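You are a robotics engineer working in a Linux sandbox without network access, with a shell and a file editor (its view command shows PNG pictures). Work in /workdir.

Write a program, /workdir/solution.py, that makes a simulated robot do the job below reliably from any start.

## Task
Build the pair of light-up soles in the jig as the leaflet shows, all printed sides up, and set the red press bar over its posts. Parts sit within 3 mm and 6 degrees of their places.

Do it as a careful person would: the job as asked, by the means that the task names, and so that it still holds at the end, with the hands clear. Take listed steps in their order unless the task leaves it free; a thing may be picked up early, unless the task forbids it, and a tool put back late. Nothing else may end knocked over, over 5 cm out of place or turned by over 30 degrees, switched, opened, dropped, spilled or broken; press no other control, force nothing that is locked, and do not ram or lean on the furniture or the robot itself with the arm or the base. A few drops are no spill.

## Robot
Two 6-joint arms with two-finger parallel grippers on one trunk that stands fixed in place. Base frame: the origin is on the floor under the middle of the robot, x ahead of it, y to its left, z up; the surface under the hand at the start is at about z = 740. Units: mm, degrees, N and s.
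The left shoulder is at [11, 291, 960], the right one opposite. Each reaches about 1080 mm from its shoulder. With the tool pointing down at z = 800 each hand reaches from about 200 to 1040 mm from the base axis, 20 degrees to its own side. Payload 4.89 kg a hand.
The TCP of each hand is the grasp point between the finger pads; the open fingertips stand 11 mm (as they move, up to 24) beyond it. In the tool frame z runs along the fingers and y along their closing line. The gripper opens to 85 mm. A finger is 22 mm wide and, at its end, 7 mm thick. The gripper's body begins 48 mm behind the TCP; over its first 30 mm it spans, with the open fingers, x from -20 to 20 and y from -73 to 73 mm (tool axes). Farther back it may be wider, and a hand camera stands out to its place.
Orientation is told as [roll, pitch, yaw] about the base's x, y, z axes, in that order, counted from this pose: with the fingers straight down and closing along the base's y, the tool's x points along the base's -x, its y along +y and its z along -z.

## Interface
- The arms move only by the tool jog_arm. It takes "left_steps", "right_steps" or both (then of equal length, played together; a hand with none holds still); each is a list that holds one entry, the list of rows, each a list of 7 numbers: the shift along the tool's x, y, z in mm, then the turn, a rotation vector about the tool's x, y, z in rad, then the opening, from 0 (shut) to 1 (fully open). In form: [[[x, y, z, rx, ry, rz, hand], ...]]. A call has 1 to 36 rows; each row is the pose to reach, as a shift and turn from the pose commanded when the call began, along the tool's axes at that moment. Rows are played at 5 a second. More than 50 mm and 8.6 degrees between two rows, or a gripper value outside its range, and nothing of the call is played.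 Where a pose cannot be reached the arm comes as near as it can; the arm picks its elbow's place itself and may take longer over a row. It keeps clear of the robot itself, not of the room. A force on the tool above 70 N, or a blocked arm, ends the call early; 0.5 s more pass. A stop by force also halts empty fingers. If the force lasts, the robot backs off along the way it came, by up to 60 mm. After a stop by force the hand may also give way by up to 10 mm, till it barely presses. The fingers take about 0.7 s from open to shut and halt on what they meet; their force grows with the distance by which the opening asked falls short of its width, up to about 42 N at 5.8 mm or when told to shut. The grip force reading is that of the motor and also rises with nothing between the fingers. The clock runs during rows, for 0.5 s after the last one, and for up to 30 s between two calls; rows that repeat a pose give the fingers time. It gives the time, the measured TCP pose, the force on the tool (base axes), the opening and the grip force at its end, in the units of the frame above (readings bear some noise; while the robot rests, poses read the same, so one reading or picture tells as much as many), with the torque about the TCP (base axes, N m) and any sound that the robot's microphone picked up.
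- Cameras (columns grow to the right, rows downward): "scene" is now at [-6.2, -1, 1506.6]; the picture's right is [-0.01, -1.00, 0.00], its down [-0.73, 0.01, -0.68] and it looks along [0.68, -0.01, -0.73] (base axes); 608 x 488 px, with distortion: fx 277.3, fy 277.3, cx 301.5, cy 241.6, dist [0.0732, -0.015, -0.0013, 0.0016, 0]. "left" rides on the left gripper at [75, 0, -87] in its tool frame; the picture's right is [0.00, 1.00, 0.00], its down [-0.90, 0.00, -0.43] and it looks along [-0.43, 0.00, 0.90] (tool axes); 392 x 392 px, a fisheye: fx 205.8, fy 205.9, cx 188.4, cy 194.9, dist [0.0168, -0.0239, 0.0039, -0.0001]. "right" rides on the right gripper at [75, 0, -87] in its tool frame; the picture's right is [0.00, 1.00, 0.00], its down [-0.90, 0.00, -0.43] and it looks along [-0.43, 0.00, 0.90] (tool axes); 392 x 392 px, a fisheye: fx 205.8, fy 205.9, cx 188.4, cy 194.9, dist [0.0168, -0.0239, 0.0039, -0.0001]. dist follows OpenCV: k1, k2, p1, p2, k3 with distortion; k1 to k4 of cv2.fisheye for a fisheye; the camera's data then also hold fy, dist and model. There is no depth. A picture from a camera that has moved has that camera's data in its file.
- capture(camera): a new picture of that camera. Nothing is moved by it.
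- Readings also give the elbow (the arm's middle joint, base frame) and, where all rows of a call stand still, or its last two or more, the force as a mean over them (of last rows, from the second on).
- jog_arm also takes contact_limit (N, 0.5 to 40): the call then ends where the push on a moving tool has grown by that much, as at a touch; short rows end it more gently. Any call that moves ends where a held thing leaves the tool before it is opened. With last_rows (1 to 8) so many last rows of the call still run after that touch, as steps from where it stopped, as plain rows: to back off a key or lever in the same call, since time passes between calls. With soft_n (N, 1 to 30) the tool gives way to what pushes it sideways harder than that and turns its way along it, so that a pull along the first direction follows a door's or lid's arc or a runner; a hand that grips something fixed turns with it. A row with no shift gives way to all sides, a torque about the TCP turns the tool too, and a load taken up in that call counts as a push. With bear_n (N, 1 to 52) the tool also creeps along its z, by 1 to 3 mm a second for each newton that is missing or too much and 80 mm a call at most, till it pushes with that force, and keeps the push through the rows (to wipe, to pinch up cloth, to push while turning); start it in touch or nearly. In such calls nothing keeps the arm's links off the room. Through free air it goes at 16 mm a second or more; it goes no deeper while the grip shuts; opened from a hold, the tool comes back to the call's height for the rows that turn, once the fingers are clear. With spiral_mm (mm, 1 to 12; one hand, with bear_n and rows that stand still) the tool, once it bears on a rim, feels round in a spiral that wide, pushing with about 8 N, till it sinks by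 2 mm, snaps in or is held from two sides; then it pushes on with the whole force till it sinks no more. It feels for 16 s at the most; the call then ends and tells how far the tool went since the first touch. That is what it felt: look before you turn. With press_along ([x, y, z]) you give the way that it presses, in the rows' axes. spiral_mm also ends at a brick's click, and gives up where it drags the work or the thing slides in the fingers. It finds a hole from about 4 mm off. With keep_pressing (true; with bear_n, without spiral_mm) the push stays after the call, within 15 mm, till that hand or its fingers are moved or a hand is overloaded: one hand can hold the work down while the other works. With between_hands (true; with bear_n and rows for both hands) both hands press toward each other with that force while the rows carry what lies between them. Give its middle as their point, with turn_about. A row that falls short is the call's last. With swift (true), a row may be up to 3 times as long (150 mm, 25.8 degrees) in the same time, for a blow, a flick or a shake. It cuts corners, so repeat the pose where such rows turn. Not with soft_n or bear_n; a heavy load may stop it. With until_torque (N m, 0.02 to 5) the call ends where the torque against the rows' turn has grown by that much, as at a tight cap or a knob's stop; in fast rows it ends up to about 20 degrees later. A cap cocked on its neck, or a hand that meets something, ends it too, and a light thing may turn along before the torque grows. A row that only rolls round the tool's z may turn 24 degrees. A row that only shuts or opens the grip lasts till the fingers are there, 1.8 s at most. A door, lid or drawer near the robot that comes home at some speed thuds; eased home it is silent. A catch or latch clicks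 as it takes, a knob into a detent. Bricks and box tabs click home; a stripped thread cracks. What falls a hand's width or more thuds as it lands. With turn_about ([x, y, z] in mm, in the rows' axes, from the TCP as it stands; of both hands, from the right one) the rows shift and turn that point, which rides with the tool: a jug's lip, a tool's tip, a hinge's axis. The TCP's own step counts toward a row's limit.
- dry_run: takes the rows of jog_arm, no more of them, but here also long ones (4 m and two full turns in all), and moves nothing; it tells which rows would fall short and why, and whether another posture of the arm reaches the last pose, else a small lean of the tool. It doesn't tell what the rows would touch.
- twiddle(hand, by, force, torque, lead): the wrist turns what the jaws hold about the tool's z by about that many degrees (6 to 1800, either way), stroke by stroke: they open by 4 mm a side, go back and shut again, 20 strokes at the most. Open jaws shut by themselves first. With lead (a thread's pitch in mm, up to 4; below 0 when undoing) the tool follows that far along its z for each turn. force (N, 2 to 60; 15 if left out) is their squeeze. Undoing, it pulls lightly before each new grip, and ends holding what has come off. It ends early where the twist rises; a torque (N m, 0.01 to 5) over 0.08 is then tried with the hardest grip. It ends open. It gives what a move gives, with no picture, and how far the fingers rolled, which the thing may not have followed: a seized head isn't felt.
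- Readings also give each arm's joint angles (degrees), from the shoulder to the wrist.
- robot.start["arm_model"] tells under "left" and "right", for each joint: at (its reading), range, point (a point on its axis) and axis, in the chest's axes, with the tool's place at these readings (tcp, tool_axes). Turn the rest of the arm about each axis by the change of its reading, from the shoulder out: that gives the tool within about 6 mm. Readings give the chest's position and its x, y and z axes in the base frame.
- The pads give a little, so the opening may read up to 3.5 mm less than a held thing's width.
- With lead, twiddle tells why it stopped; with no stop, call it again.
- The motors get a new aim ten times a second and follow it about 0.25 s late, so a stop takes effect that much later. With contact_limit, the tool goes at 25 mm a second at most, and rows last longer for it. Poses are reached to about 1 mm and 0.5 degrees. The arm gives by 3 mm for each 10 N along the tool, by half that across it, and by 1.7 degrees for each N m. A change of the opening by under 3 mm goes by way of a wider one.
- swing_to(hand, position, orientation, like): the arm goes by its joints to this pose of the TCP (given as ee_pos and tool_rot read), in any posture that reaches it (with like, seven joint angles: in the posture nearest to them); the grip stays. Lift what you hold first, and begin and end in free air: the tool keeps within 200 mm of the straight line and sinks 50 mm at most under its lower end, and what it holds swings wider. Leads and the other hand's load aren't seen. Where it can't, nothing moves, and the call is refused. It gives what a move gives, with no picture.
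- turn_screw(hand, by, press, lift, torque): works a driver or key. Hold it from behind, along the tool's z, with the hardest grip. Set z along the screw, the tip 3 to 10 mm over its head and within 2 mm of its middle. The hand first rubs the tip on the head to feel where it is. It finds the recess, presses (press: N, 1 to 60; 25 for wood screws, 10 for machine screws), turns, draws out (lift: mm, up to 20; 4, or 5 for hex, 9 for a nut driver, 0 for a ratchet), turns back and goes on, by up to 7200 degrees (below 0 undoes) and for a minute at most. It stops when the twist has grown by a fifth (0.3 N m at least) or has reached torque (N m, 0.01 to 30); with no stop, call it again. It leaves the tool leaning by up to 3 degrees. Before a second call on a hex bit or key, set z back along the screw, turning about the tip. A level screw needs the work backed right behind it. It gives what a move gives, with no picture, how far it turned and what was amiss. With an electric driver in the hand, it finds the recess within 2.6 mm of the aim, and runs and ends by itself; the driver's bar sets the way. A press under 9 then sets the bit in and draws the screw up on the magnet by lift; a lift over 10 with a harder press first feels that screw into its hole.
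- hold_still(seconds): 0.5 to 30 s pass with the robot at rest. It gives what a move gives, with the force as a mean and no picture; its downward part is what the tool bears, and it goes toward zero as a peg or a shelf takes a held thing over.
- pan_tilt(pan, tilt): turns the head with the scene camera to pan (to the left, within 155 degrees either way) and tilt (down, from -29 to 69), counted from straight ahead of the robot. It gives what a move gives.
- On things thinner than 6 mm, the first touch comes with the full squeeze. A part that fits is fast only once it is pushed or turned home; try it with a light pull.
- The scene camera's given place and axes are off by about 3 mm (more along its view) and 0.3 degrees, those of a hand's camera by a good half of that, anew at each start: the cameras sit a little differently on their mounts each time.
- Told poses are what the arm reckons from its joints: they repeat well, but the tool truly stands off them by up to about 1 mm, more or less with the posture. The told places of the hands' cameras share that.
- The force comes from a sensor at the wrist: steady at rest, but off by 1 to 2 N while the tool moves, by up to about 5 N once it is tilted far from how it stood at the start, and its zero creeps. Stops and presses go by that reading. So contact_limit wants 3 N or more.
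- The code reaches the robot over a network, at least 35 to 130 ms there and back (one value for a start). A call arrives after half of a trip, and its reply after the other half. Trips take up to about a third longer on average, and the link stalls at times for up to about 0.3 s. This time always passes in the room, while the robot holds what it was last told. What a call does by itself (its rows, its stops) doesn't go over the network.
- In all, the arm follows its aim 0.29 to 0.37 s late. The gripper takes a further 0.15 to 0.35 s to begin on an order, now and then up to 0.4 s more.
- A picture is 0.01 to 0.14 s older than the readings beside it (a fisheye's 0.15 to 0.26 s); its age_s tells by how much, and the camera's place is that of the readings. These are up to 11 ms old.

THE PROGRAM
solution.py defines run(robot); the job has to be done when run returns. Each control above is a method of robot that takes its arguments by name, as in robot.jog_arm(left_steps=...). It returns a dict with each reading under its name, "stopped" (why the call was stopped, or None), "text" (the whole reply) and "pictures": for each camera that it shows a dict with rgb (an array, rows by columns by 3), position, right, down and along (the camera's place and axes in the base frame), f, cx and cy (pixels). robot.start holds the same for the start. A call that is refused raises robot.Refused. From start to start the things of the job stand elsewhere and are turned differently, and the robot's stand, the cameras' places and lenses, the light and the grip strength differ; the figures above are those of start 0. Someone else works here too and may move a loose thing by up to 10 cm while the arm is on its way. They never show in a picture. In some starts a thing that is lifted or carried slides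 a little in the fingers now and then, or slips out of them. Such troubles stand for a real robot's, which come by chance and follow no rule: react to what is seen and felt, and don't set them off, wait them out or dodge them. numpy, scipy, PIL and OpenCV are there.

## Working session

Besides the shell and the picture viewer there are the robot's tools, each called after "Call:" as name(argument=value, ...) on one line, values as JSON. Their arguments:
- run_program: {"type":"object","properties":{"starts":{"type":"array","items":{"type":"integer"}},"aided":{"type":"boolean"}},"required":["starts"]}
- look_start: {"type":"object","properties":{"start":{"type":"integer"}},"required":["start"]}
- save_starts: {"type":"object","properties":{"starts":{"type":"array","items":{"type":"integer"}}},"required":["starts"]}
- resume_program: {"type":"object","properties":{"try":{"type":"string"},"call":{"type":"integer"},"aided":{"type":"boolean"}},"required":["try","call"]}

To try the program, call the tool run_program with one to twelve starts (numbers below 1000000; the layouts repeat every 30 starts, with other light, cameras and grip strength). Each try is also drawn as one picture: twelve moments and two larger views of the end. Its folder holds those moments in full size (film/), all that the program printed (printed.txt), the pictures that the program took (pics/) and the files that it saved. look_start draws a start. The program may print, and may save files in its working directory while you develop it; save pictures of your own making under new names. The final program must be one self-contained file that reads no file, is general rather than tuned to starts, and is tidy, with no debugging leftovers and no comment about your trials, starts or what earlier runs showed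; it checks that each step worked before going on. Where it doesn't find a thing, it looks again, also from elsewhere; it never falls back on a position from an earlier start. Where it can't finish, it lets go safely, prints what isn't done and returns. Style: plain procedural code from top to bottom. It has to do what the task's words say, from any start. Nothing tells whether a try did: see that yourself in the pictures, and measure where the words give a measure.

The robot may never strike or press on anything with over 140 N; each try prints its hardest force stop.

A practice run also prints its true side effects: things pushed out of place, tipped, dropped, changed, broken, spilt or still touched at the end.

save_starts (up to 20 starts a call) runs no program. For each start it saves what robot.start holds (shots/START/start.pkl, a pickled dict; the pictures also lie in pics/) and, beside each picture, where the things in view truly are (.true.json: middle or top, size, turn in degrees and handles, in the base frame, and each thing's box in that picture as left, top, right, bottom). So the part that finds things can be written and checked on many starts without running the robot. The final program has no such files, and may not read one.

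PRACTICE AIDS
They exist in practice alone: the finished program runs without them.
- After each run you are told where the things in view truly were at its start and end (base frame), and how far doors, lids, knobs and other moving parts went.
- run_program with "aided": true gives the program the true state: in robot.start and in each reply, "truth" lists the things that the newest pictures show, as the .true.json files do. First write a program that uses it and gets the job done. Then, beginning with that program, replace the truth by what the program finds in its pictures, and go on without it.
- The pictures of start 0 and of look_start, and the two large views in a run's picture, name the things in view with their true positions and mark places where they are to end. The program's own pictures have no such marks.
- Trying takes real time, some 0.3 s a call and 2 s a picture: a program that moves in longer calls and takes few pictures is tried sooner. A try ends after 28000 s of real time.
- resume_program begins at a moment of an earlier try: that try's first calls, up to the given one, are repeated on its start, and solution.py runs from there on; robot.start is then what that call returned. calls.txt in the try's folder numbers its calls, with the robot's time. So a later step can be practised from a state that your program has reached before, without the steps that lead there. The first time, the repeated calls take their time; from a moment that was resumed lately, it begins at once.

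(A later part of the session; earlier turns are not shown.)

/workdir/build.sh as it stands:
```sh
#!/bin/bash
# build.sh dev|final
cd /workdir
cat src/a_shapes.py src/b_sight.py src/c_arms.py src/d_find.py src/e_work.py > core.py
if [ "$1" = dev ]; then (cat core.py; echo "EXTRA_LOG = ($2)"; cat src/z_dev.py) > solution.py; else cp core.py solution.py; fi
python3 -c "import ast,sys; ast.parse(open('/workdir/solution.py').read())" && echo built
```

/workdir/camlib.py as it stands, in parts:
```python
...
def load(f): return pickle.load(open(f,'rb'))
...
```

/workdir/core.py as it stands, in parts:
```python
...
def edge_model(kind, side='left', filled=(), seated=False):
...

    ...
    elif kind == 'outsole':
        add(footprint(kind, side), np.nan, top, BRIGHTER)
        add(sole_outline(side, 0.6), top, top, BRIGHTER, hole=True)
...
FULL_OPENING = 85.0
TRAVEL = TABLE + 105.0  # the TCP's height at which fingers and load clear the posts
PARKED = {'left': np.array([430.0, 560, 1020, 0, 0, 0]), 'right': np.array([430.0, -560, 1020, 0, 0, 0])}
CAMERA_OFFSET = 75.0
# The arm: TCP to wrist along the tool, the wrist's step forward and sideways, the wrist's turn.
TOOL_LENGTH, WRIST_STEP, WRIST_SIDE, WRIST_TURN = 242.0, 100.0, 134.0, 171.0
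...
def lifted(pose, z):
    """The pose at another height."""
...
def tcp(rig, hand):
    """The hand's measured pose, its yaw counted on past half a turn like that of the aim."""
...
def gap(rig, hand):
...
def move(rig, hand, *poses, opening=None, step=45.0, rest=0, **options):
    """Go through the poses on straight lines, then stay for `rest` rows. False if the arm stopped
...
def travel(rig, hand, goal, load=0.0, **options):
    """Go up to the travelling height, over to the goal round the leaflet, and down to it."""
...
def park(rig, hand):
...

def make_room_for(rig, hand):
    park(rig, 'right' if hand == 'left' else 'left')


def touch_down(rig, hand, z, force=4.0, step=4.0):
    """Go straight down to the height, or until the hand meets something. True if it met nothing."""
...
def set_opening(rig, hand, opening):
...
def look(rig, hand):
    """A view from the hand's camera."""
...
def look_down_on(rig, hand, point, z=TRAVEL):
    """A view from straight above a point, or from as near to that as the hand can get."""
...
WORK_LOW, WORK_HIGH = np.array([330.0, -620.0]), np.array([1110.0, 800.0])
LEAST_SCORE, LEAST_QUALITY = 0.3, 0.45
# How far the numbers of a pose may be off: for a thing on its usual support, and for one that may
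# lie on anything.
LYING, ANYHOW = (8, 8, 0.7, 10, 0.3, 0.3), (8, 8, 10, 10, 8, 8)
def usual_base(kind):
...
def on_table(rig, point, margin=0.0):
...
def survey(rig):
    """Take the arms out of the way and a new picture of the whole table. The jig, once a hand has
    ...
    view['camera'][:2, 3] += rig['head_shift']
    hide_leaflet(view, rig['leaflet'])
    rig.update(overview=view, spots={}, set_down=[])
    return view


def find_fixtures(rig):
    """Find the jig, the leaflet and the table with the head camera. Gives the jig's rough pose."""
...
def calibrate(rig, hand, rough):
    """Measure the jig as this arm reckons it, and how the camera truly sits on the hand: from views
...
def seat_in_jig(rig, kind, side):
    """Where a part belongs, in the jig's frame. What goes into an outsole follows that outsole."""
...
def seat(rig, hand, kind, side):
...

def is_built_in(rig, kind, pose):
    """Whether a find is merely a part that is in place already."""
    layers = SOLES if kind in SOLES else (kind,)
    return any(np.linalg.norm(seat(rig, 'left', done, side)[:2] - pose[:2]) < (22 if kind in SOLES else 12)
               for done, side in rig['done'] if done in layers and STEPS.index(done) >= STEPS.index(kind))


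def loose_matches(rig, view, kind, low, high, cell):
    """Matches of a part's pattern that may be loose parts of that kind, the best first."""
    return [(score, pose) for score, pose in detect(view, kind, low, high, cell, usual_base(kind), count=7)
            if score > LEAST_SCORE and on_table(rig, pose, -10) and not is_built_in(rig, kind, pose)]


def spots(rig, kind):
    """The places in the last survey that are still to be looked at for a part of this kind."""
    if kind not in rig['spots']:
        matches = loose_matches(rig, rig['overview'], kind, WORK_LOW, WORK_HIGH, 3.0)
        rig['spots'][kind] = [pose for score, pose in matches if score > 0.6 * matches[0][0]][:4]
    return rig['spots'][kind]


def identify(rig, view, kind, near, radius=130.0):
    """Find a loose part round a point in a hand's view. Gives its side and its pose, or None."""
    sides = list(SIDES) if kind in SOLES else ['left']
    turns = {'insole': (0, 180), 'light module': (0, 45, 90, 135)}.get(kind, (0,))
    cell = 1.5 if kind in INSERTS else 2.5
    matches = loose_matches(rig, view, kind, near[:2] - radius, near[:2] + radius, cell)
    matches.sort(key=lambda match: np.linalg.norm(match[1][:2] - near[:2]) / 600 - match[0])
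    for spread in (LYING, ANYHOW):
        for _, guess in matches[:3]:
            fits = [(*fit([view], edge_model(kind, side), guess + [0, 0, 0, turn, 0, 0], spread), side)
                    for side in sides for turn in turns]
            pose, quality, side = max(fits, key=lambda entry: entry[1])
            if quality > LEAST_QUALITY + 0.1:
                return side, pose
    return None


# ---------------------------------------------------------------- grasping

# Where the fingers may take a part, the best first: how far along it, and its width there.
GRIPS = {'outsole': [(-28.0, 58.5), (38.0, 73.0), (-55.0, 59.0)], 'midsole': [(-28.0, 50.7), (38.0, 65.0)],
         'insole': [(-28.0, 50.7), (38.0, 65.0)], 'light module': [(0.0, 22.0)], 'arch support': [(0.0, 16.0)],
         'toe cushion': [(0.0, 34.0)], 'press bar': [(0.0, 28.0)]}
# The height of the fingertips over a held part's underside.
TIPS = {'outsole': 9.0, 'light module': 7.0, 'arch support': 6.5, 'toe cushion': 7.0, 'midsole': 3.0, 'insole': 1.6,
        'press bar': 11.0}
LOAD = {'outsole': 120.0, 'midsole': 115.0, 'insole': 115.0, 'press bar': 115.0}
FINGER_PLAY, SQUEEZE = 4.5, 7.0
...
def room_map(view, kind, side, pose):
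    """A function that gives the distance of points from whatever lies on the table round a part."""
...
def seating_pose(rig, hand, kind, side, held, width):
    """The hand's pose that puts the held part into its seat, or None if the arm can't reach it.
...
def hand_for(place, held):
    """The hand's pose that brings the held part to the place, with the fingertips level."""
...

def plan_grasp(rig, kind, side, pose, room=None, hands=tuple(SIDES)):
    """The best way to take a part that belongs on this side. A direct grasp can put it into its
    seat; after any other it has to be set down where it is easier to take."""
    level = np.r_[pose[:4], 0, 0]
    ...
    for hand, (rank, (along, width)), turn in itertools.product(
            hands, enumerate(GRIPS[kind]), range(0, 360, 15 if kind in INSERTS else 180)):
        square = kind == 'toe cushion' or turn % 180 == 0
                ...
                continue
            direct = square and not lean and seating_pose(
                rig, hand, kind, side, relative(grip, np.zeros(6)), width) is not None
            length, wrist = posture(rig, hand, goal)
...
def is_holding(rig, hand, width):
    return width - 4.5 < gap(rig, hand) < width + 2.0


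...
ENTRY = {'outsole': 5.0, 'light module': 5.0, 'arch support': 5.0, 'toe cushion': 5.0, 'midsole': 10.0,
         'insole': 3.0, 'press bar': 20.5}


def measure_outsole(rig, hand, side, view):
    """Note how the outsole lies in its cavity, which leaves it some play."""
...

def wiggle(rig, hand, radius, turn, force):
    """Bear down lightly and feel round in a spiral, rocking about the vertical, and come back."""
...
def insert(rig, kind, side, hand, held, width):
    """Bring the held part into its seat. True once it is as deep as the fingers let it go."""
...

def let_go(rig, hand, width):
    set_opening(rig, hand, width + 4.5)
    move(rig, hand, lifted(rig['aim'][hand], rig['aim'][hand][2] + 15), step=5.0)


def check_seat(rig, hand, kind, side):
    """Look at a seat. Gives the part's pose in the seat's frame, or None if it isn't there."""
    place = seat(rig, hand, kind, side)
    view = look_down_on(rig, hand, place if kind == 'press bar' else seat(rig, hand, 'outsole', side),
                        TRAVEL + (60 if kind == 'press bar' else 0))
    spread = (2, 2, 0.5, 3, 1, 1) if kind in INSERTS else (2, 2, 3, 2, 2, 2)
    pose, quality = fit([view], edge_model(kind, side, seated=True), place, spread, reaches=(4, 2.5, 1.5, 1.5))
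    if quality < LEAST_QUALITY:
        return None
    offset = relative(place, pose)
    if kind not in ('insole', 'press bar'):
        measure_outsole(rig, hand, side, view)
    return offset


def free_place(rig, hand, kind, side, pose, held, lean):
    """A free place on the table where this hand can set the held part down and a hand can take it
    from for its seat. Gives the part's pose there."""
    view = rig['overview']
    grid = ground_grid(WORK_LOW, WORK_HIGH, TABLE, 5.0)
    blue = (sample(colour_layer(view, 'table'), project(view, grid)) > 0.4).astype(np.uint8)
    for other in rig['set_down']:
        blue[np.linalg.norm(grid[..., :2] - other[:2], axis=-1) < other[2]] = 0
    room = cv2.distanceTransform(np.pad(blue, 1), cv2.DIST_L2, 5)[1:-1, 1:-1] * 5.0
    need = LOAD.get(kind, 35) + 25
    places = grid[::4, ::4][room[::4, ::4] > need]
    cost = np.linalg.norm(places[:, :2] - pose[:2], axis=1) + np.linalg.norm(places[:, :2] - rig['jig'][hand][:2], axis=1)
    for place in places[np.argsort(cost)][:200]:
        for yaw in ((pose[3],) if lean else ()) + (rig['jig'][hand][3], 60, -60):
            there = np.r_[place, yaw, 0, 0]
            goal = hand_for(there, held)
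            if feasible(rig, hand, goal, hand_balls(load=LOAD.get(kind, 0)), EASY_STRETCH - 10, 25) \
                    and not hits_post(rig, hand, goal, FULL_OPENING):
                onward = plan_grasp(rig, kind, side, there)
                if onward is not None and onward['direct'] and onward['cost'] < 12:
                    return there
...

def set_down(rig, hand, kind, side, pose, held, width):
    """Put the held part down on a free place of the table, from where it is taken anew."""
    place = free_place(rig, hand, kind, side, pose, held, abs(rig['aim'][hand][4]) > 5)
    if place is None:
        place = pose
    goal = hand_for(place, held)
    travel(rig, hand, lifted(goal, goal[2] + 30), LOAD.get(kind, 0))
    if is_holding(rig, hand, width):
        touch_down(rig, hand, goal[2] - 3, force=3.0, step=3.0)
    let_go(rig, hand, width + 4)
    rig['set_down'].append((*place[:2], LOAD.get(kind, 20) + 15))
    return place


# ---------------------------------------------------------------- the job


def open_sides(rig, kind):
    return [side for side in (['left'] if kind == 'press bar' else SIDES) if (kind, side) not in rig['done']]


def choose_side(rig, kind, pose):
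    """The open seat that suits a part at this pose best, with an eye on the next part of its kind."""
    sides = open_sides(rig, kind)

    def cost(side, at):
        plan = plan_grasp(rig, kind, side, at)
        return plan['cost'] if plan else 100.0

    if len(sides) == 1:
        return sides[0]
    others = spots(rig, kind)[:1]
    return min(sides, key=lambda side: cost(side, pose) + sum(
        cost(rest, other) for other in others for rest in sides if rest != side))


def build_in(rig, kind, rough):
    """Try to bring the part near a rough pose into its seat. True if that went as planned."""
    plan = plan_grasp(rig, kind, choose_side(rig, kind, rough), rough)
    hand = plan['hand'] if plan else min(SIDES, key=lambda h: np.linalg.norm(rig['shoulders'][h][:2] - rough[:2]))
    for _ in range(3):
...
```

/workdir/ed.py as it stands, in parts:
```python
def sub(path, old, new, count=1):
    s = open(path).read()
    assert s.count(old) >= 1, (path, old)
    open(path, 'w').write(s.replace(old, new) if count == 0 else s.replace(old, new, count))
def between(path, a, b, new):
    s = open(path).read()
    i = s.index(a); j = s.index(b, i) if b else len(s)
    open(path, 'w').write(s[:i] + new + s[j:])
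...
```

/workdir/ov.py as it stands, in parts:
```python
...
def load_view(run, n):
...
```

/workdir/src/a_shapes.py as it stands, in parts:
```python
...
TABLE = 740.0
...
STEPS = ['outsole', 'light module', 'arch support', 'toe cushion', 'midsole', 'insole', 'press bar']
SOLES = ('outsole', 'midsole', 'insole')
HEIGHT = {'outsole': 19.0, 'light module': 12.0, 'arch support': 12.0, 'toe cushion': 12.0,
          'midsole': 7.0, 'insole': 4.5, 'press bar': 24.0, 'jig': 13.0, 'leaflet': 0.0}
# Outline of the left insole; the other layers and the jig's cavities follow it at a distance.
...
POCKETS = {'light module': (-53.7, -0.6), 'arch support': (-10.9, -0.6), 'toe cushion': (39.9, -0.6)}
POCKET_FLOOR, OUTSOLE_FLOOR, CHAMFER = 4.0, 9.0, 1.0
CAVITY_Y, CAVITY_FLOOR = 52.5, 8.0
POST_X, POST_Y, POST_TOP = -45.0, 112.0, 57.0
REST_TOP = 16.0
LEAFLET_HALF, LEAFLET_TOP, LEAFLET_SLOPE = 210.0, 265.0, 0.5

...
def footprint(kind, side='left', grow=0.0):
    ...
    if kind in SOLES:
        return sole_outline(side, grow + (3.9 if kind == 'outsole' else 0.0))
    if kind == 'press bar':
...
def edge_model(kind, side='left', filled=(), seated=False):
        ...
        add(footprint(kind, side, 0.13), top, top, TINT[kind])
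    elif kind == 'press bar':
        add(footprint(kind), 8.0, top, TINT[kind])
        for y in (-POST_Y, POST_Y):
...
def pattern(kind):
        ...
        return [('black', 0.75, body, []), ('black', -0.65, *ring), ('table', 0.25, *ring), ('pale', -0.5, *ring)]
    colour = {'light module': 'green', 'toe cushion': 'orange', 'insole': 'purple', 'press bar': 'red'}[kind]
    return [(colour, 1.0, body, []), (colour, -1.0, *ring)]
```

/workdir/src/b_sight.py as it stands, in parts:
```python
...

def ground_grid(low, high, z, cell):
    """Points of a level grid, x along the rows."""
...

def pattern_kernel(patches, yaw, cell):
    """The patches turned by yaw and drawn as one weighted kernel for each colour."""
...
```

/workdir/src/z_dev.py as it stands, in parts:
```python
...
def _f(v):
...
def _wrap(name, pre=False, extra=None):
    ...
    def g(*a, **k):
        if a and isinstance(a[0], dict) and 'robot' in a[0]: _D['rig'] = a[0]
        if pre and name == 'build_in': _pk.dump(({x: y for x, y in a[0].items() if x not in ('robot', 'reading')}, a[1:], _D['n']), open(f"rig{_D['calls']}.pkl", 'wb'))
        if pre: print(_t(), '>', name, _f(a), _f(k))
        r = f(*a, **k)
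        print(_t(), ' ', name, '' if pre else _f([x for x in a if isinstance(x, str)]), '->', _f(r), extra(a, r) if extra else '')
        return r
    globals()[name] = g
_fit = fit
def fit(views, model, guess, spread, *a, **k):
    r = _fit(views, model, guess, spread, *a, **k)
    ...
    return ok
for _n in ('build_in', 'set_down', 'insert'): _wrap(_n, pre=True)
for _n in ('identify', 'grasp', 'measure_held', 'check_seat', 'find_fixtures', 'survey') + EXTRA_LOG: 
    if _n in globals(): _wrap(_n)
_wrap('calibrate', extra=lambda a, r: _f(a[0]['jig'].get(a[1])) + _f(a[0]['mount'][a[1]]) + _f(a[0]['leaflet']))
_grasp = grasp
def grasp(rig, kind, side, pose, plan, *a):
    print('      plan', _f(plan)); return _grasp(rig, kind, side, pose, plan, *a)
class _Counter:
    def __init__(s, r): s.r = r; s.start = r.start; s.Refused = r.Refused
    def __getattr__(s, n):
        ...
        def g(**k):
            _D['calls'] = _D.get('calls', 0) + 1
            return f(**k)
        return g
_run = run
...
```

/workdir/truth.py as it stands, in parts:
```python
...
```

```bash
cd /workdir && cat > t_print.py <<'EOF'
import ov, glob, pickle, numpy as np, core as C, cv2
from truth import things
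np.set_printoptions(precision=2, suppress=True, linewidth=200)
def contrast(view, pose, x0, x1, y, z):
    grid=C.carry(pose, C.ground_grid((x0,-y),(x1,y),z,0.7))
    shade=np.log(C.sample(view['image'][...,1].copy(), C.project(view,grid))+4)
    return (cv2.GaussianBlur(shade,(0,0),1.0)-cv2.GaussianBlur(shade,(0,0),5.0)).std()
res={'midsole':[], 'insole':[], 'module':[]}
for run in sorted(glob.glob('runs/010_*')):
    s=int(run.split('start')[1]); T=things(s)
    for n in range(2,60):
        try: v,_=ov.load_view(run,n)
        except FileNotFoundError: break
        if v['model']!='fisheye' or v['camera'][2,3]<900: continue
        for t in T:
            for k in ('midsole','insole'):
                if k in t['name'] and np.linalg.norm(v['camera'][:2,3]-t['centre'][:2])<130 and (s or n<41):
                    p,q=C.fit([v],C.edge_model(k,t['name'].split()[0]),[*t['centre'][:2],756,t['yaw']+90,0,0],C.LYING)
                    if q>0.7:
                        res[k].append((contrast(v,p,60,74,11,7),contrast(v,C.within(p,[0,18,0]),-7,15,4,7)) if k=='midsole' else (contrast(v,p,-66,-26,15,4.5),contrast(v,p,10,50,15,4.5)))
    for f in pickle.load(open(run+'/fits.pkl','rb')):
        if abs(f[1][:,0].max()-14.1)<0.1 and f[5][1]>0.5 and f[0][0][1][2,3]>900:
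            v,_=ov.load_view(run,f[0][0][0]); res['module'].append((contrast(v,f[5][0],-11,11,8,12),0))
for k,a in res.items(): a=np.array(a); print(k,len(a),np.sort(a[:,0])[:10]*10,np.sort(a[:,1])[-10:]*10)
EOF
python3 t_print.py; python3 - <<'EOF'
import pickle
st=pickle.load(open('/workdir/shots/0/start.pkl','rb'))
for h in ('left','right'): print(st['arm_model'][h]['range'])
EOF
```

```text
midsole 36 [1.02 1.03 1.1  1.1  1.1  1.1  1.12 1.12 1.12 1.13] [0.08 0.08 0.08 0.08 0.08 0.08 0.08 0.09 0.1  0.1 ]
insole 34 [0.   0.52 0.52 0.52 0.52 0.52 0.52 0.52 0.52 0.53] [0.09 0.09 0.1  0.1  0.1  0.1  0.1  0.1  0.12 3.84]
module 63 [0.65 0.71 0.75 0.79 0.79 0.79 0.8  0.8  0.8  0.84] [0. 0. 0. 0. 0. 0. 0. 0. 0. 0.]
[[-170.0, 170.0], [-95.0, 112.0], [0.0, 0.0], [2.0, 164.0], [-66.0, 273.0], [-170.0, 170.0], [-175.0, 175.0]]
[[-170.0, 170.0], [-95.0, 112.0], [0.0, 0.0], [2.0, 164.0], [-66.0, 273.0], [-170.0, 170.0], [-175.0, 175.0]]
```

```bash
cd /workdir && python3 - <<'EOF'
from ed import *
# ---- shapes: the overturned outsole
sub(A, """SOLES = ('outsole', 'midsole', 'insole')
HEIGHT = {'outsole': 19.0, 'light module': 12.0, 'arch support': 12.0, 'toe cushion': 12.0,
""", """SOLES = ('outsole', 'midsole', 'insole', 'tread')  # a tread is an outsole that lies upside down
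HEIGHT = {'outsole': 19.0, 'tread': 19.0, 'light module': 12.0, 'arch support': 12.0, 'toe cushion': 12.0,
""")
sub(A, "(3.9 if kind == 'outsole' else 0.0)", "(3.9 if kind in ('outsole', 'tread') else 0.0)")
sub(A, """    elif kind == 'press bar':
        add(footprint(kind), 8.0""", """    elif kind == 'tread':
        add(footprint(kind, side, TREAD_GROW), top, top, TINT['insole'])
    elif kind == 'press bar':
        add(footprint(kind), 8.0""")
sub(A, "POCKET_FLOOR, OUTSOLE_FLOOR, CHAMFER = 4.0, 9.0, 1.0\n", """POCKET_FLOOR, OUTSOLE_FLOOR, CHAMFER = 4.0, 9.0, 1.0
TREAD_GROW = -0.5
# Where a part bears its print: from and to along it, and how far to either side.
PRINTS = {'light module': (-11, 11, 8), 'midsole': (60, 74, 11), 'insole': (-66, -26, 15), 'tread': (-66, -26, 15)}
""")
sub(A, """    colour = {'light module': 'green', 'toe cushion': 'orange', 'insole': 'purple', 'press bar': 'red'}[kind]
""", """    colour = {'light module': 'green', 'toe cushion': 'orange', 'press bar': 'red'}.get(kind, 'purple')
""")
# ---- sight
sub(B, '''def ground_grid(low''', '''def hide_hand(view, pose):
    """Mask a hand in the head camera's picture."""
    for low, high, behind in ((-25, 50, 25), (50, 330, 110)):
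        cover(view, view['clear'], carry(pose, list(itertools.product((-behind, 45), (-80, 80), (low, high)))))


def ground_grid(low''')
sub(B, '''def pattern_kernel(''', '''def looks_blank(view, kind, pose):
    """Whether the place of a part's print is in sight, and bare."""
    if kind not in PRINTS:
        return False
    start, end, half = PRINTS[kind]
    pixels = project(view, carry(pose, ground_grid((start, -half), (end, half), HEIGHT[kind], 0.7)))
    shade = np.log(np.maximum(sample(view['image'], pixels)[..., 1], 0) + 4)
    detail = cv2.GaussianBlur(shade, (0, 0), 1.0) - cv2.GaussianBlur(shade, (0, 0), 5.0)
    print('        print', kind, round(float(detail.std()), 3))
    return bool(sample(view['clear'], pixels, cv2.INTER_NEAREST).mean() > 0.7 and detail.std() < 0.026)


def colour_share(view, colour, points):
    """How much of the points shows the colour."""
    return float(sample(colour_layer(view, colour), project(view, points)[None]).mean())


def pattern_kernel(''')
# ---- finding
sub(D, """    hide_leaflet(view, rig['leaflet'])
    rig.update(overview""", """    hide_leaflet(view, rig['leaflet'])
    for hand in SIDES:
        hide_hand(view, tcp(rig, hand))
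    rig.update(overview""")
between(D, "def is_built_in(", None, '''def is_built_in(rig, kind, pose):
    """Whether a find is merely a part that is in place already."""
    return any(np.linalg.norm(seat(rig, 'left', done, side)[:2] - pose[:2]) < (22 if kind in SOLES else 12)
               for done, side in rig['done'] if done == kind)


def loose_matches(rig, view, kind, low, high, cell):
    """Matches of a part's pattern that may be loose parts of that kind, the best first."""
    return [(score, pose) for score, pose in detect(view, kind, low, high, cell, usual_base(kind), count=7)
            if score > LEAST_SCORE and on_table(rig, pose, -10) and not is_built_in(rig, kind, pose)]


def spots(rig, kind):
    """The places in the last survey that are still to be looked at for a part of this kind."""
    if kind not in rig['spots']:
        rig['spots'][kind] = [pose for _, pose in loose_matches(rig, rig['overview'], kind, WORK_LOW, WORK_HIGH, 3.0)]
    return rig['spots'][kind]


def nearer_hand(point):
    return 'left' if point[1] > 0 else 'right'


def places_to_look(rig, kind):
    """Where a loose part may lie, and as what it would show: first what is known, then what the head
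    camera shows anew, then what the hand cameras see on a tour over the table."""
    guises = (kind, 'tread') if kind == 'outsole' else (kind,)
    if spots(rig, kind):
        yield kind, spots(rig, kind).pop(0)
    survey(rig)
    for guise in guises + guises:
        for _ in range(2 if guise == kind else 3):
            if spots(rig, guise):
                yield guise, spots(rig, guise).pop(0)
    for y, x in itertools.product((500, 200, -100, -400), (520, 820)):
        view = look_down_on(rig, nearer_hand((x, y)), (x, y), TRAVEL + 150)
        for guise in guises:
            for score, pose in loose_matches(rig, view, guise, (x - 280, y - 200), (x + 280, y + 200), 2.5)[:2]:
                if score > FAIR_SCORE:
                    yield guise, pose


def on_sight_line(view, pose, z):
    """The pose at another height that shows at the same place in the view."""
    eye = view['camera'][:3, 3]
    return np.r_[eye + (pose[:3] - eye) * (z - eye[2]) / (pose[2] - eye[2]), pose[3:]]


def identify(rig, view, kind, near, radius=130.0):
    """Find a loose part round a point in a hand's view. Gives its side and its pose, or None."""
    sides = list(SIDES) if kind in SOLES else ['left']
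    turns = {'insole': (0, 180), 'tread': (0, 180), 'light module': (0, 45, 90, 135)}.get(kind, (0,))
    matches = loose_matches(rig, view, kind, near[:2] - radius, near[:2] + radius, 1.5 if kind in INSERTS else 2.5)
    matches = [match for match in matches if match[0] > FAIR_SCORE]
    matches.sort(key=lambda match: np.linalg.norm(match[1][:2] - near[:2]) / 600 - match[0])
    for _, guess in matches[:3]:
        best = FAIR_QUALITY, None, None
        for spread, bases in ((LYING, {usual_base(kind), 0.0}), (ANYHOW, (5.0, 15.0, 28.0))):
            for base, side, turn in itertools.product(bases, sides, turns):
                start = on_sight_line(view, guess, TABLE + base) + [0, 0, 0, turn, 0, 0]
                pose, quality = fit([view], edge_model(kind, side), start, spread)
                if quality > best[0] and -4 < pose[2] - TABLE < 50:
                    best = quality, side, pose
            if best[0] > GOOD_QUALITY:
                break
            best = best[0] + (0.08 if best[1] else 0), *best[1:]
        if best[1] is not None and (kind != 'tread' or looks_blank(view, kind, best[2])):
            return best[1:]
    return None
''')
sub(D, "LEAST_SCORE, LEAST_QUALITY = 0.3, 0.45\n", "LEAST_SCORE, FAIR_SCORE = 0.3, 0.45\nLEAST_QUALITY, FAIR_QUALITY, GOOD_QUALITY = 0.45, 0.55, 0.72\n")
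# ---- work
sub(E, """GRIPS = {'outsole': [(-28.0, 58.5), (38.0, 73.0), (-55.0, 59.0)], 'midsole': [(-28.0, 50.7), (38.0, 65.0)],
         'insole': [(-28.0, 50.7), (38.0, 65.0)], 'light module': [(0.0, 22.0)], 'arch support': [(0.0, 16.0)],
         'toe cushion': [(0.0, 34.0)], 'press bar': [(0.0, 28.0)]}""",
"""THICK_GRIPS, THIN_GRIPS = [(-28.0, 58.5), (38.0, 73.0), (-55.0, 59.0)], [(-28.0, 50.7), (38.0, 65.0)]
GRIPS = {'outsole': THICK_GRIPS, 'tread': THICK_GRIPS, 'midsole': THIN_GRIPS, 'insole': THIN_GRIPS,
         'light module': [(0.0, 22.0)], 'arch support': [(0.0, 16.0)], 'toe cushion': [(0.0, 34.0)],
         'press bar': [(0.0, 28.0)]}""")
sub(E, """TIPS = {'outsole': 9.0, 'light module': 7.0, 'arch support': 6.5, 'toe cushion': 7.0, 'midsole': 3.0, 'insole': 1.6,
        'press bar': 11.0}
LOAD = {'outsole': 120.0, 'midsole': 115.0""", """TIPS = {'outsole': 9.0, 'tread': 7.0, 'light module': 7.0, 'arch support': 6.5, 'toe cushion': 7.0, 'midsole': 3.0,
        'insole': 1.6, 'press bar': 11.0}
LOAD = {'outsole': 120.0, 'tread': 120.0, 'midsole': 115.0""")
sub(E, '''def plan_grasp(rig, kind, side, pose, room=None, hands=tuple(SIDES)):
    """The best way to take a part that belongs on this side. A direct grasp can put it into its
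    seat; after any other it has to be set down where it is easier to take."""''',
'''def plan_grasp(rig, kind, side, pose, room=None, overturned=False):
    """The best way to take a part that belongs on this side. A direct grasp can put it into its
    seat, or hand it over if it is upside down; after any other it has to be set down where it is
    easier to take."""''')
sub(E, "            hands, enumerate(GRIPS[kind])", "            SIDES, enumerate(GRIPS[kind])")
sub(E, """            direct = square and not lean and seating_pose(
                rig, hand, kind, side, relative(grip, np.zeros(6)), width) is not None""",
"""            direct = square and not lean and (overturned or seating_pose(
                rig, hand, kind, side, relative(grip, np.zeros(6)), width) is not None)""")
sub(E, "width - 4.5 < gap(rig, hand)", "width - 3.7 < gap(rig, hand)")
between(E, "def let_go(", "def free_place(", '''def let_go(rig, hand, width):
    set_opening(rig, hand, width + 4.5)
    move(rig, hand, lifted(rig['aim'][hand], rig['aim'][hand][2] + 15), step=5.0, rest=2)


def press_home(rig, hand, side):
    """Press a midsole down at its toe and its heel with the shut fingers, since no picture tells how
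    deep it lies under the rim. True if it is down at both ends."""
    place = seat(rig, hand, 'midsole', side)
    top = place[2] + HEIGHT['midsole'] + tip_reach(2)
    for along in (62, -65, 62):
        spot = np.r_[within(place, [along, 0, 0])[:2], top + 20, place[3], 0, 0]
        if rig['aim'][hand][2] < top + 25:
            move(rig, hand, lifted(rig['aim'][hand], spot[2]), spot, step=25.0)
        else:
            travel(rig, hand, spot, opening=2, rest=3)
        move(rig, hand, lifted(spot, top + 10), step=5.0)
        touch_down(rig, hand, top - 3, force=5.0)
        stuck = tcp(rig, hand)[2] > top + 1.5
        if stuck:
            wiggle(rig, hand, 1.5, 0.0, 8.0)
        print('      pressed', along, round(tcp(rig, hand)[2] - top, 1))
        if tcp(rig, hand)[2] > top + 1.5:
            return False
        if along < 0 and not stuck:
            break
    return True


def is_seated(rig, hand, kind, side, *views):
    """Look whether a part lies in its seat. Views from beside it tell its height better."""
    place = seat(rig, hand, kind, side)
    if kind == 'press bar':
        view = look_down_on(rig, hand, place, TRAVEL + 60)
    else:
        view = look_down_on(rig, hand, seat(rig, hand, 'outsole', side))
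    if kind == 'midsole':
        face = carry(place, at_height(sole_outline(side, -5.0)[0], HEIGHT[kind]))
        print('      grey', round(colour_share(view, 'grey', face), 2))
        return (colour_share(view, 'grey', face) > 0.6 and measure_outsole(rig, hand, side, view, INSERTS)
                and press_home(rig, hand, side))
    spread = (2, 2, 3, 3, 3, 3) if kind in INSERTS else (2, 2, 3, 2, 2, 2)
    pose, quality = fit([*views, view], edge_model(kind, side, seated=True), place, spread, reaches=(4, 2.5, 1.5, 1.5))
    offset = np.abs(relative(place, pose))
    print('      offset', relative(place, pose), round(quality, 2))
    if quality < LEAST_QUALITY or (offset > (INSERT_PLAY if kind in INSERTS else LAYER_PLAY)).any():
        return False
    if kind == 'outsole' or kind in INSERTS:
        measure_outsole(rig, hand, side, view)
    return True


''')
between(E, "def measure_outsole(", "def wiggle(", '''def measure_outsole(rig, hand, side, view, hidden=()):
    """Note how the outsole lies in its cavity, which leaves it some play. False if it isn't seen."""
    filled = [kind for kind in INSERTS if kind in hidden or (kind, side) in rig['done']]
    guess = within(rig['jig'][hand], rig['outsoles'].get(side, seat_in_jig(rig, 'outsole', side)))
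    pose, quality = fit([view], edge_model('outsole', side, filled), guess, (1, 1, 0.15, 1, 0.1, 0.1),
                        reaches=(2.5, 1.5, 1.5))
    if quality > LEAST_QUALITY:
        found = relative(rig['jig'][hand], pose)
        rig['outsoles'][side] = np.r_[found[:2], CAVITY_FLOOR, found[3], 0, 0]
    return quality > LEAST_QUALITY


''')
sub(E, """         'insole': 3.0, 'press bar': 20.5}
""", """         'insole': 3.0, 'press bar': 20.5}
# How far each number of a part's pose may be from that of its seat.
INSERT_PLAY, LAYER_PLAY = (2.2, 2.2, 2.5, 5, 6, 6), (2.2, 2.2, 2.2, 3, 1.5, 2.5)
""")
between(E, "def set_down(", None, '''def set_down(rig, hand, kind, side, pose, held, width):
    """Put the held part down on a free place of the table, from where it is taken anew."""
    place = free_place(rig, hand, kind, side, pose, held, abs(rig['aim'][hand][4]) > 5)
    if place is None:
        place = pose
    goal = hand_for(place, held)
    travel(rig, hand, lifted(goal, goal[2] + 30), LOAD.get(kind, 0))
    if not is_holding(rig, hand, width):
        return None
    touch_down(rig, hand, goal[2] - 3, force=3.0, step=3.0)
    let_go(rig, hand, width + 4)
    rig['set_down'].append((*place[:2], LOAD.get(kind, 20) + 15))
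    return place


def turn_over(rig, giver, kind, held, width):
    """Pass a part that is upside down to the other hand, the two facing each other in the air.
    Gives that hand, the part's pose in it and its width there; or the same of the first hand if the
    other one didn't get hold of it."""
    taker = other(giver)
    along = relative(held, np.zeros(6))[0]
    along, new_width = max(GRIPS[kind], key=lambda grip: abs(grip[0] - along))
    heading, turn, tilt = -45.0 * SIDES[giver], 0.0, (90.0, 0.0)
    if kind == 'light module':
        new_width, turn, tilt = 2 * INSERTS[kind][0], 90.0 * SIDES[giver], (0.0, 90.0 * SIDES[giver])
    offer = np.array([*HAND_OVER * [1, SIDES[giver], 1], heading, -90, 0])
    part = frame(*offer) @ frame(*held)
    take = np.r_[(part @ [along, 0, min(HEIGHT[kind] + 1, 9) - tip_reach(new_width), 1])[:3], heading + turn, *tilt]
    outward = np.r_[frame(0, 0, 0, heading)[:3, 0], 0, 0, 0]
    near, away = take + 60 * outward, np.r_[(take + 170 * outward)[:4], 0, 0]
    passed = (travel(rig, giver, np.r_[offer[:4], 0, 0], LOAD.get(kind, 0)) and move(rig, giver, offer)
              and travel(rig, taker, away, opening=new_width + 14) and move(rig, taker, near, rest=2)
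              and move(rig, taker, take, step=5.0, contact_limit=6.0))
    if passed:
        move(rig, taker, opening=new_width - SQUEEZE, rest=6)
        passed = is_holding(rig, taker, new_width)
    if passed:
        set_opening(rig, giver, width + 12)
    else:
        set_opening(rig, taker, new_width + 14)
    if np.linalg.norm((rig['aim'][taker] - take)[:3]) < 169:
        move(rig, taker, near, step=10.0)
        move(rig, taker, away)
    move(rig, giver, np.r_[rig['aim'][giver][:3], heading, 0, 0])
    if not passed:
        park(rig, taker)
        return giver, held, width
    park(rig, giver)
    return taker, numbers(np.linalg.inv(frame(*take)) @ part @ frame(0, 0, HEIGHT[kind], 0, 0, 180)), new_width


# ---------------------------------------------------------------- the job


def open_sides(rig, kind):
    return [side for side in (['left'] if kind == 'press bar' else SIDES) if (kind, side) not in rig['done']]


def choose_side(rig, kind, pose):
    """The open seat that suits a part at this pose best, with an eye on the next part of its kind."""
    sides = open_sides(rig, kind)

    def cost(side, at):
        plan = plan_grasp(rig, kind, side, at)
        return plan['cost'] if plan else 100.0

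    if len(sides) == 1:
        return sides[0]
    others = spots(rig, kind)[:1]
    return min(sides, key=lambda side: cost(side, pose) + sum(
        cost(rest, spot) for spot in others for rest in sides if rest != side))


def inspect(rig, kind, rough):
    """Measure a loose part near a rough pose from straight above, with the hand that is to take it."""
    plan = plan_grasp(rig, kind, 'left', rough, overturned=True) if kind == 'tread' else \\
        plan_grasp(rig, kind, choose_side(rig, kind, rough), rough)
    hand = plan['hand'] if plan else nearer_hand(rough)
    for _ in range(4):
        view = look_down_on(rig, hand, rough, TRAVEL + (50 if kind == 'press bar' else 0))
        found = identify(rig, view, kind, rough)
        if found is None:
            return None
        side, pose = found
        overturned = looks_blank(view, kind, pose)
        if kind not in SOLES:
            side = choose_side(rig, kind, pose)
        room = room_map(view, kind, side, pose) if pose[2] < TABLE + 5 else None
        plan = plan_grasp(rig, kind, side, pose, room, overturned)
        if plan is None or ((kind, side) in rig['done'] and not overturned):
            return None
        if plan['hand'] == hand and np.linalg.norm(pose[:2] - rough[:2]) < 30:
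            return dict(plan, kind=kind, side=side, pose=pose, view=view, overturned=overturned)
        hand, rough = plan['hand'], pose
    return None


def search(rig, kind):
    """A loose part of this kind and the way to take it, or None if there is none to be found."""
    for guise, rough in places_to_look(rig, kind):
        find = inspect(rig, guise, rough)
        if find is not None:
            return find
    return None


def build_in(rig, kind, find):
    """Bring a part into its seat, or to where it is better to take. The hand ends empty."""
    hand, side, pose, width = (find[key] for key in ('hand', 'side', 'pose', 'width'))
    held = grasp(rig, find['kind'], side, pose, find, find['view'])
    if held is None:
        spots(rig, kind).insert(0, pose)
        return
    if find['direct'] and find['overturned']:
        hand, held, width = turn_over(rig, hand, find['kind'], held, width)
        side = other(side) if kind in SOLES else side
    elif find['direct'] and insert(rig, kind, side, hand, held, width):
        let_go(rig, hand, width)
        if is_seated(rig, hand, kind, side, *([] if kind == 'midsole' else [look(rig, hand)])):
            rig['done'].append((kind, side))
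        else:
            spots(rig, kind).insert(0, seat(rig, hand, kind, side))
        return
    place = set_down(rig, hand, kind, side, pose, held, width) if is_holding(rig, hand, width) else None
    if place is not None:
        spots(rig, kind).insert(0, place)
        return
    # The part has slipped out, perhaps over the jig or even into its seat.
    let_go(rig, hand, width + 4)
    if is_seated(rig, hand, kind, side):
        rig['done'].append((kind, side))
    else:
        spots(rig, kind).insert(0, rig['jig'][hand])


def do_step(rig, kind):
    """Bring every part of one kind into its seat."""
    for _ in range(12):
        find = search(rig, kind) if open_sides(rig, kind) else None
        if find is None:
            break
        build_in(rig, kind, find)
    return not open_sides(rig, kind)


def run(robot):
    start = robot.start
    rig = dict(robot=robot, reading=start, aim={}, opening={hand: FULL_OPENING for hand in SIDES},
               mount={hand: np.zeros(6) for hand in SIDES}, jig={}, leaflet=None, head_shift=np.zeros(2),
               outsoles={}, done=[], failed_grasps=[], adrift=set(),
               shoulders={hand: np.add(start['chest position'], start['arm_model'][hand]['point'][0])
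                          for hand in SIDES})
    for hand in SIDES:
        rig['aim'][hand] = tcp(rig, hand)
    rough = find_fixtures(rig)
    if rough is None or not all(any(calibrate(rig, hand, rough) for _ in range(3)) for hand in ('left', 'right')):
        print('Not done: the jig was not found.')
        return
    rig['head_shift'] = rig['jig']['left'][:2] - rough[:2]
    rig['overview']['camera'][:2, 3] += rig['head_shift']
    if rig['leaflet'] is not None:
        rig['leaflet'][:2] += rig['head_shift']
    for kind in STEPS:
        if not do_step(rig, kind):
            print('Not done:', kind)
            break
    for hand in SIDES:
        park(rig, hand)
''')
sub(Cc, '''def make_room_for(rig, hand):
    park(rig, 'right' if hand == 'left' else 'left')
''', '''def other(side):
    return 'right' if side == 'left' else 'left'
''')
sub(Cc, "    make_room_for(rig, hand)\n", "    park(rig, other(hand))\n")
sub(D, "    make_room_for(rig, hand)\n", "    park(rig, other(hand))\n")
sub(Cc, "CAMERA_OFFSET = 75.0\n", "HAND_OVER = np.array([470.0, 40.0, 1000.0])  # where the left hand offers a part to the right one\nCAMERA_OFFSET = 75.0\n")
sub(E, "    for other in rig['set_down']:\n        blue[np.linalg.norm(grid[..., :2] - other[:2], axis=-1) < other[2]] = 0", "    for taken in rig['set_down']:\n        blue[np.linalg.norm(grid[..., :2] - taken[:2], axis=-1) < taken[2]] = 0")
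# ---- dev logging
sub(Z, "('build_in', 'set_down', 'insert')", "('inspect', 'set_down', 'insert', 'turn_over')")
sub(Z, "name == 'build_in'", "name == 'inspect'")
sub(Z, "'check_seat'", "'is_seated'")
sub(Z, """            return f(**k)
""", """            r = f(**k)
            if n == 'capture' and 'truth' in r: _D['truth'] = r['truth']
            return r
""")
sub(Z, """        print(_t(), ' ', name, '' if pre else _f([x for x in a if isinstance(x, str)]), '->', _f(r), extra(a, r) if extra else '')""",
"""        print(_t(), ' ', name, '' if pre else _f([x for x in a if isinstance(x, str)]), '->', _f(r), extra(a, r) if extra else '')
        if name in ('identify', 'is_seated', 'survey') and 'truth' in _D:
            ks = [x.replace('tread', 'outsole') for x in a if isinstance(x, str) and x not in SIDES]
            T = _D['truth']; T = T['things'] if isinstance(T, dict) else T
            print('        truth', [(t['name'][:9], t['centre'], t['yaw'] + 90, t['tilt']) for t in T if (ks and ks[0] in t['name']) or (not ks and t['tilt'] > 2 and t['name'] != 'leaflet')])""")
sub(Z, """_grasp = grasp
def grasp(rig, kind, side, pose, plan, *a):
    print('      plan', _f(plan)); return _grasp(rig, kind, side, pose, plan, *a)
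""", "")
EOF
./build.sh dev && python3 - <<'EOF'
import ov, core as C, numpy as np
np.set_printoptions(precision=2, suppress=True)
v,_=ov.load_view('runs/010_start1',16)
print(C.detect(v,'tread',(500,200),(850,500),2.5,0,3))
g=C.detect(v,'tread',(600,200),(850,400),2.5,0,3)[0][1]
for grow in (-2,-1.5,-1,-0.5,0):
    C.TREAD_GROW=grow
    print(grow,[(s,t,*C.fit([v],C.edge_model('tread',s),g+[0,0,0,t,0,0],C.LYING)) for s in C.SIDES for t in (0,)])
EOF
```

```text
built
[(0.7598668336868286, array([681.26, 338.76, 740.  , -12.  ,   0.  ,   0.  ])), (0.42100289463996887, array([623.76, 346.26, 740.  ,   0.  ,   0.  ,   0.  ])), (0.31825578212738037, array([738.76, 328.76, 740.  , 168.  ,   0.  ,   0.  ]))]
-2 [('left', 0, array([682.4 , 344.61, 740.51, -10.9 ,   0.23,  -0.19]), 0.4406432558330276), ('right', 0, array([682.91, 344.62, 740.75, -10.11,  -0.06,  -0.11]), 0.4377305787330718)]
-1.5 [('left', 0, array([682.68, 345.05, 740.98,  -9.98,   0.26,  -0.44]), 0.4623337038977142), ('right', 0, array([683.2 , 344.89, 740.87,  -9.37,  -0.  ,  -0.19]), 0.4564946971812129)]
-1 [('left', 0, array([683.07, 345.47, 741.49,  -9.11,   0.27,  -0.7 ]), 0.5433282918713505), ('right', 0, array([683.37, 345.31, 741.2 ,  -8.48,   0.06,  -0.39]), 0.5035268812605947)]
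-0.5 [('left', 0, array([683.58, 345.64, 741.56,  -8.43,   0.18,  -0.8 ]), 0.6819837190830713), ('right', 0, array([683.96, 345.78, 741.31,  -7.77,   0.08,  -0.49]), 0.5598162344217575)]
0 [('left', 0, array([684.32, 345.38, 741.22,  -7.97,   0.12,  -0.67]), 0.7895467261399428), ('right', 0, array([684.66, 346.11, 741.09,  -6.87,   0.07,  -0.44]), 0.6122139355026875)]
```

```bash
cd /workdir && python3 - <<'EOF'
from ed import *
sub(A, "TREAD_GROW = -0.5\n", "")
sub(A, "footprint(kind, side, TREAD_GROW)", "footprint(kind, side)")
EOF
./build.sh dev; python3 -m pyflakes core.py 2>/dev/null | head
```

```text
built
```

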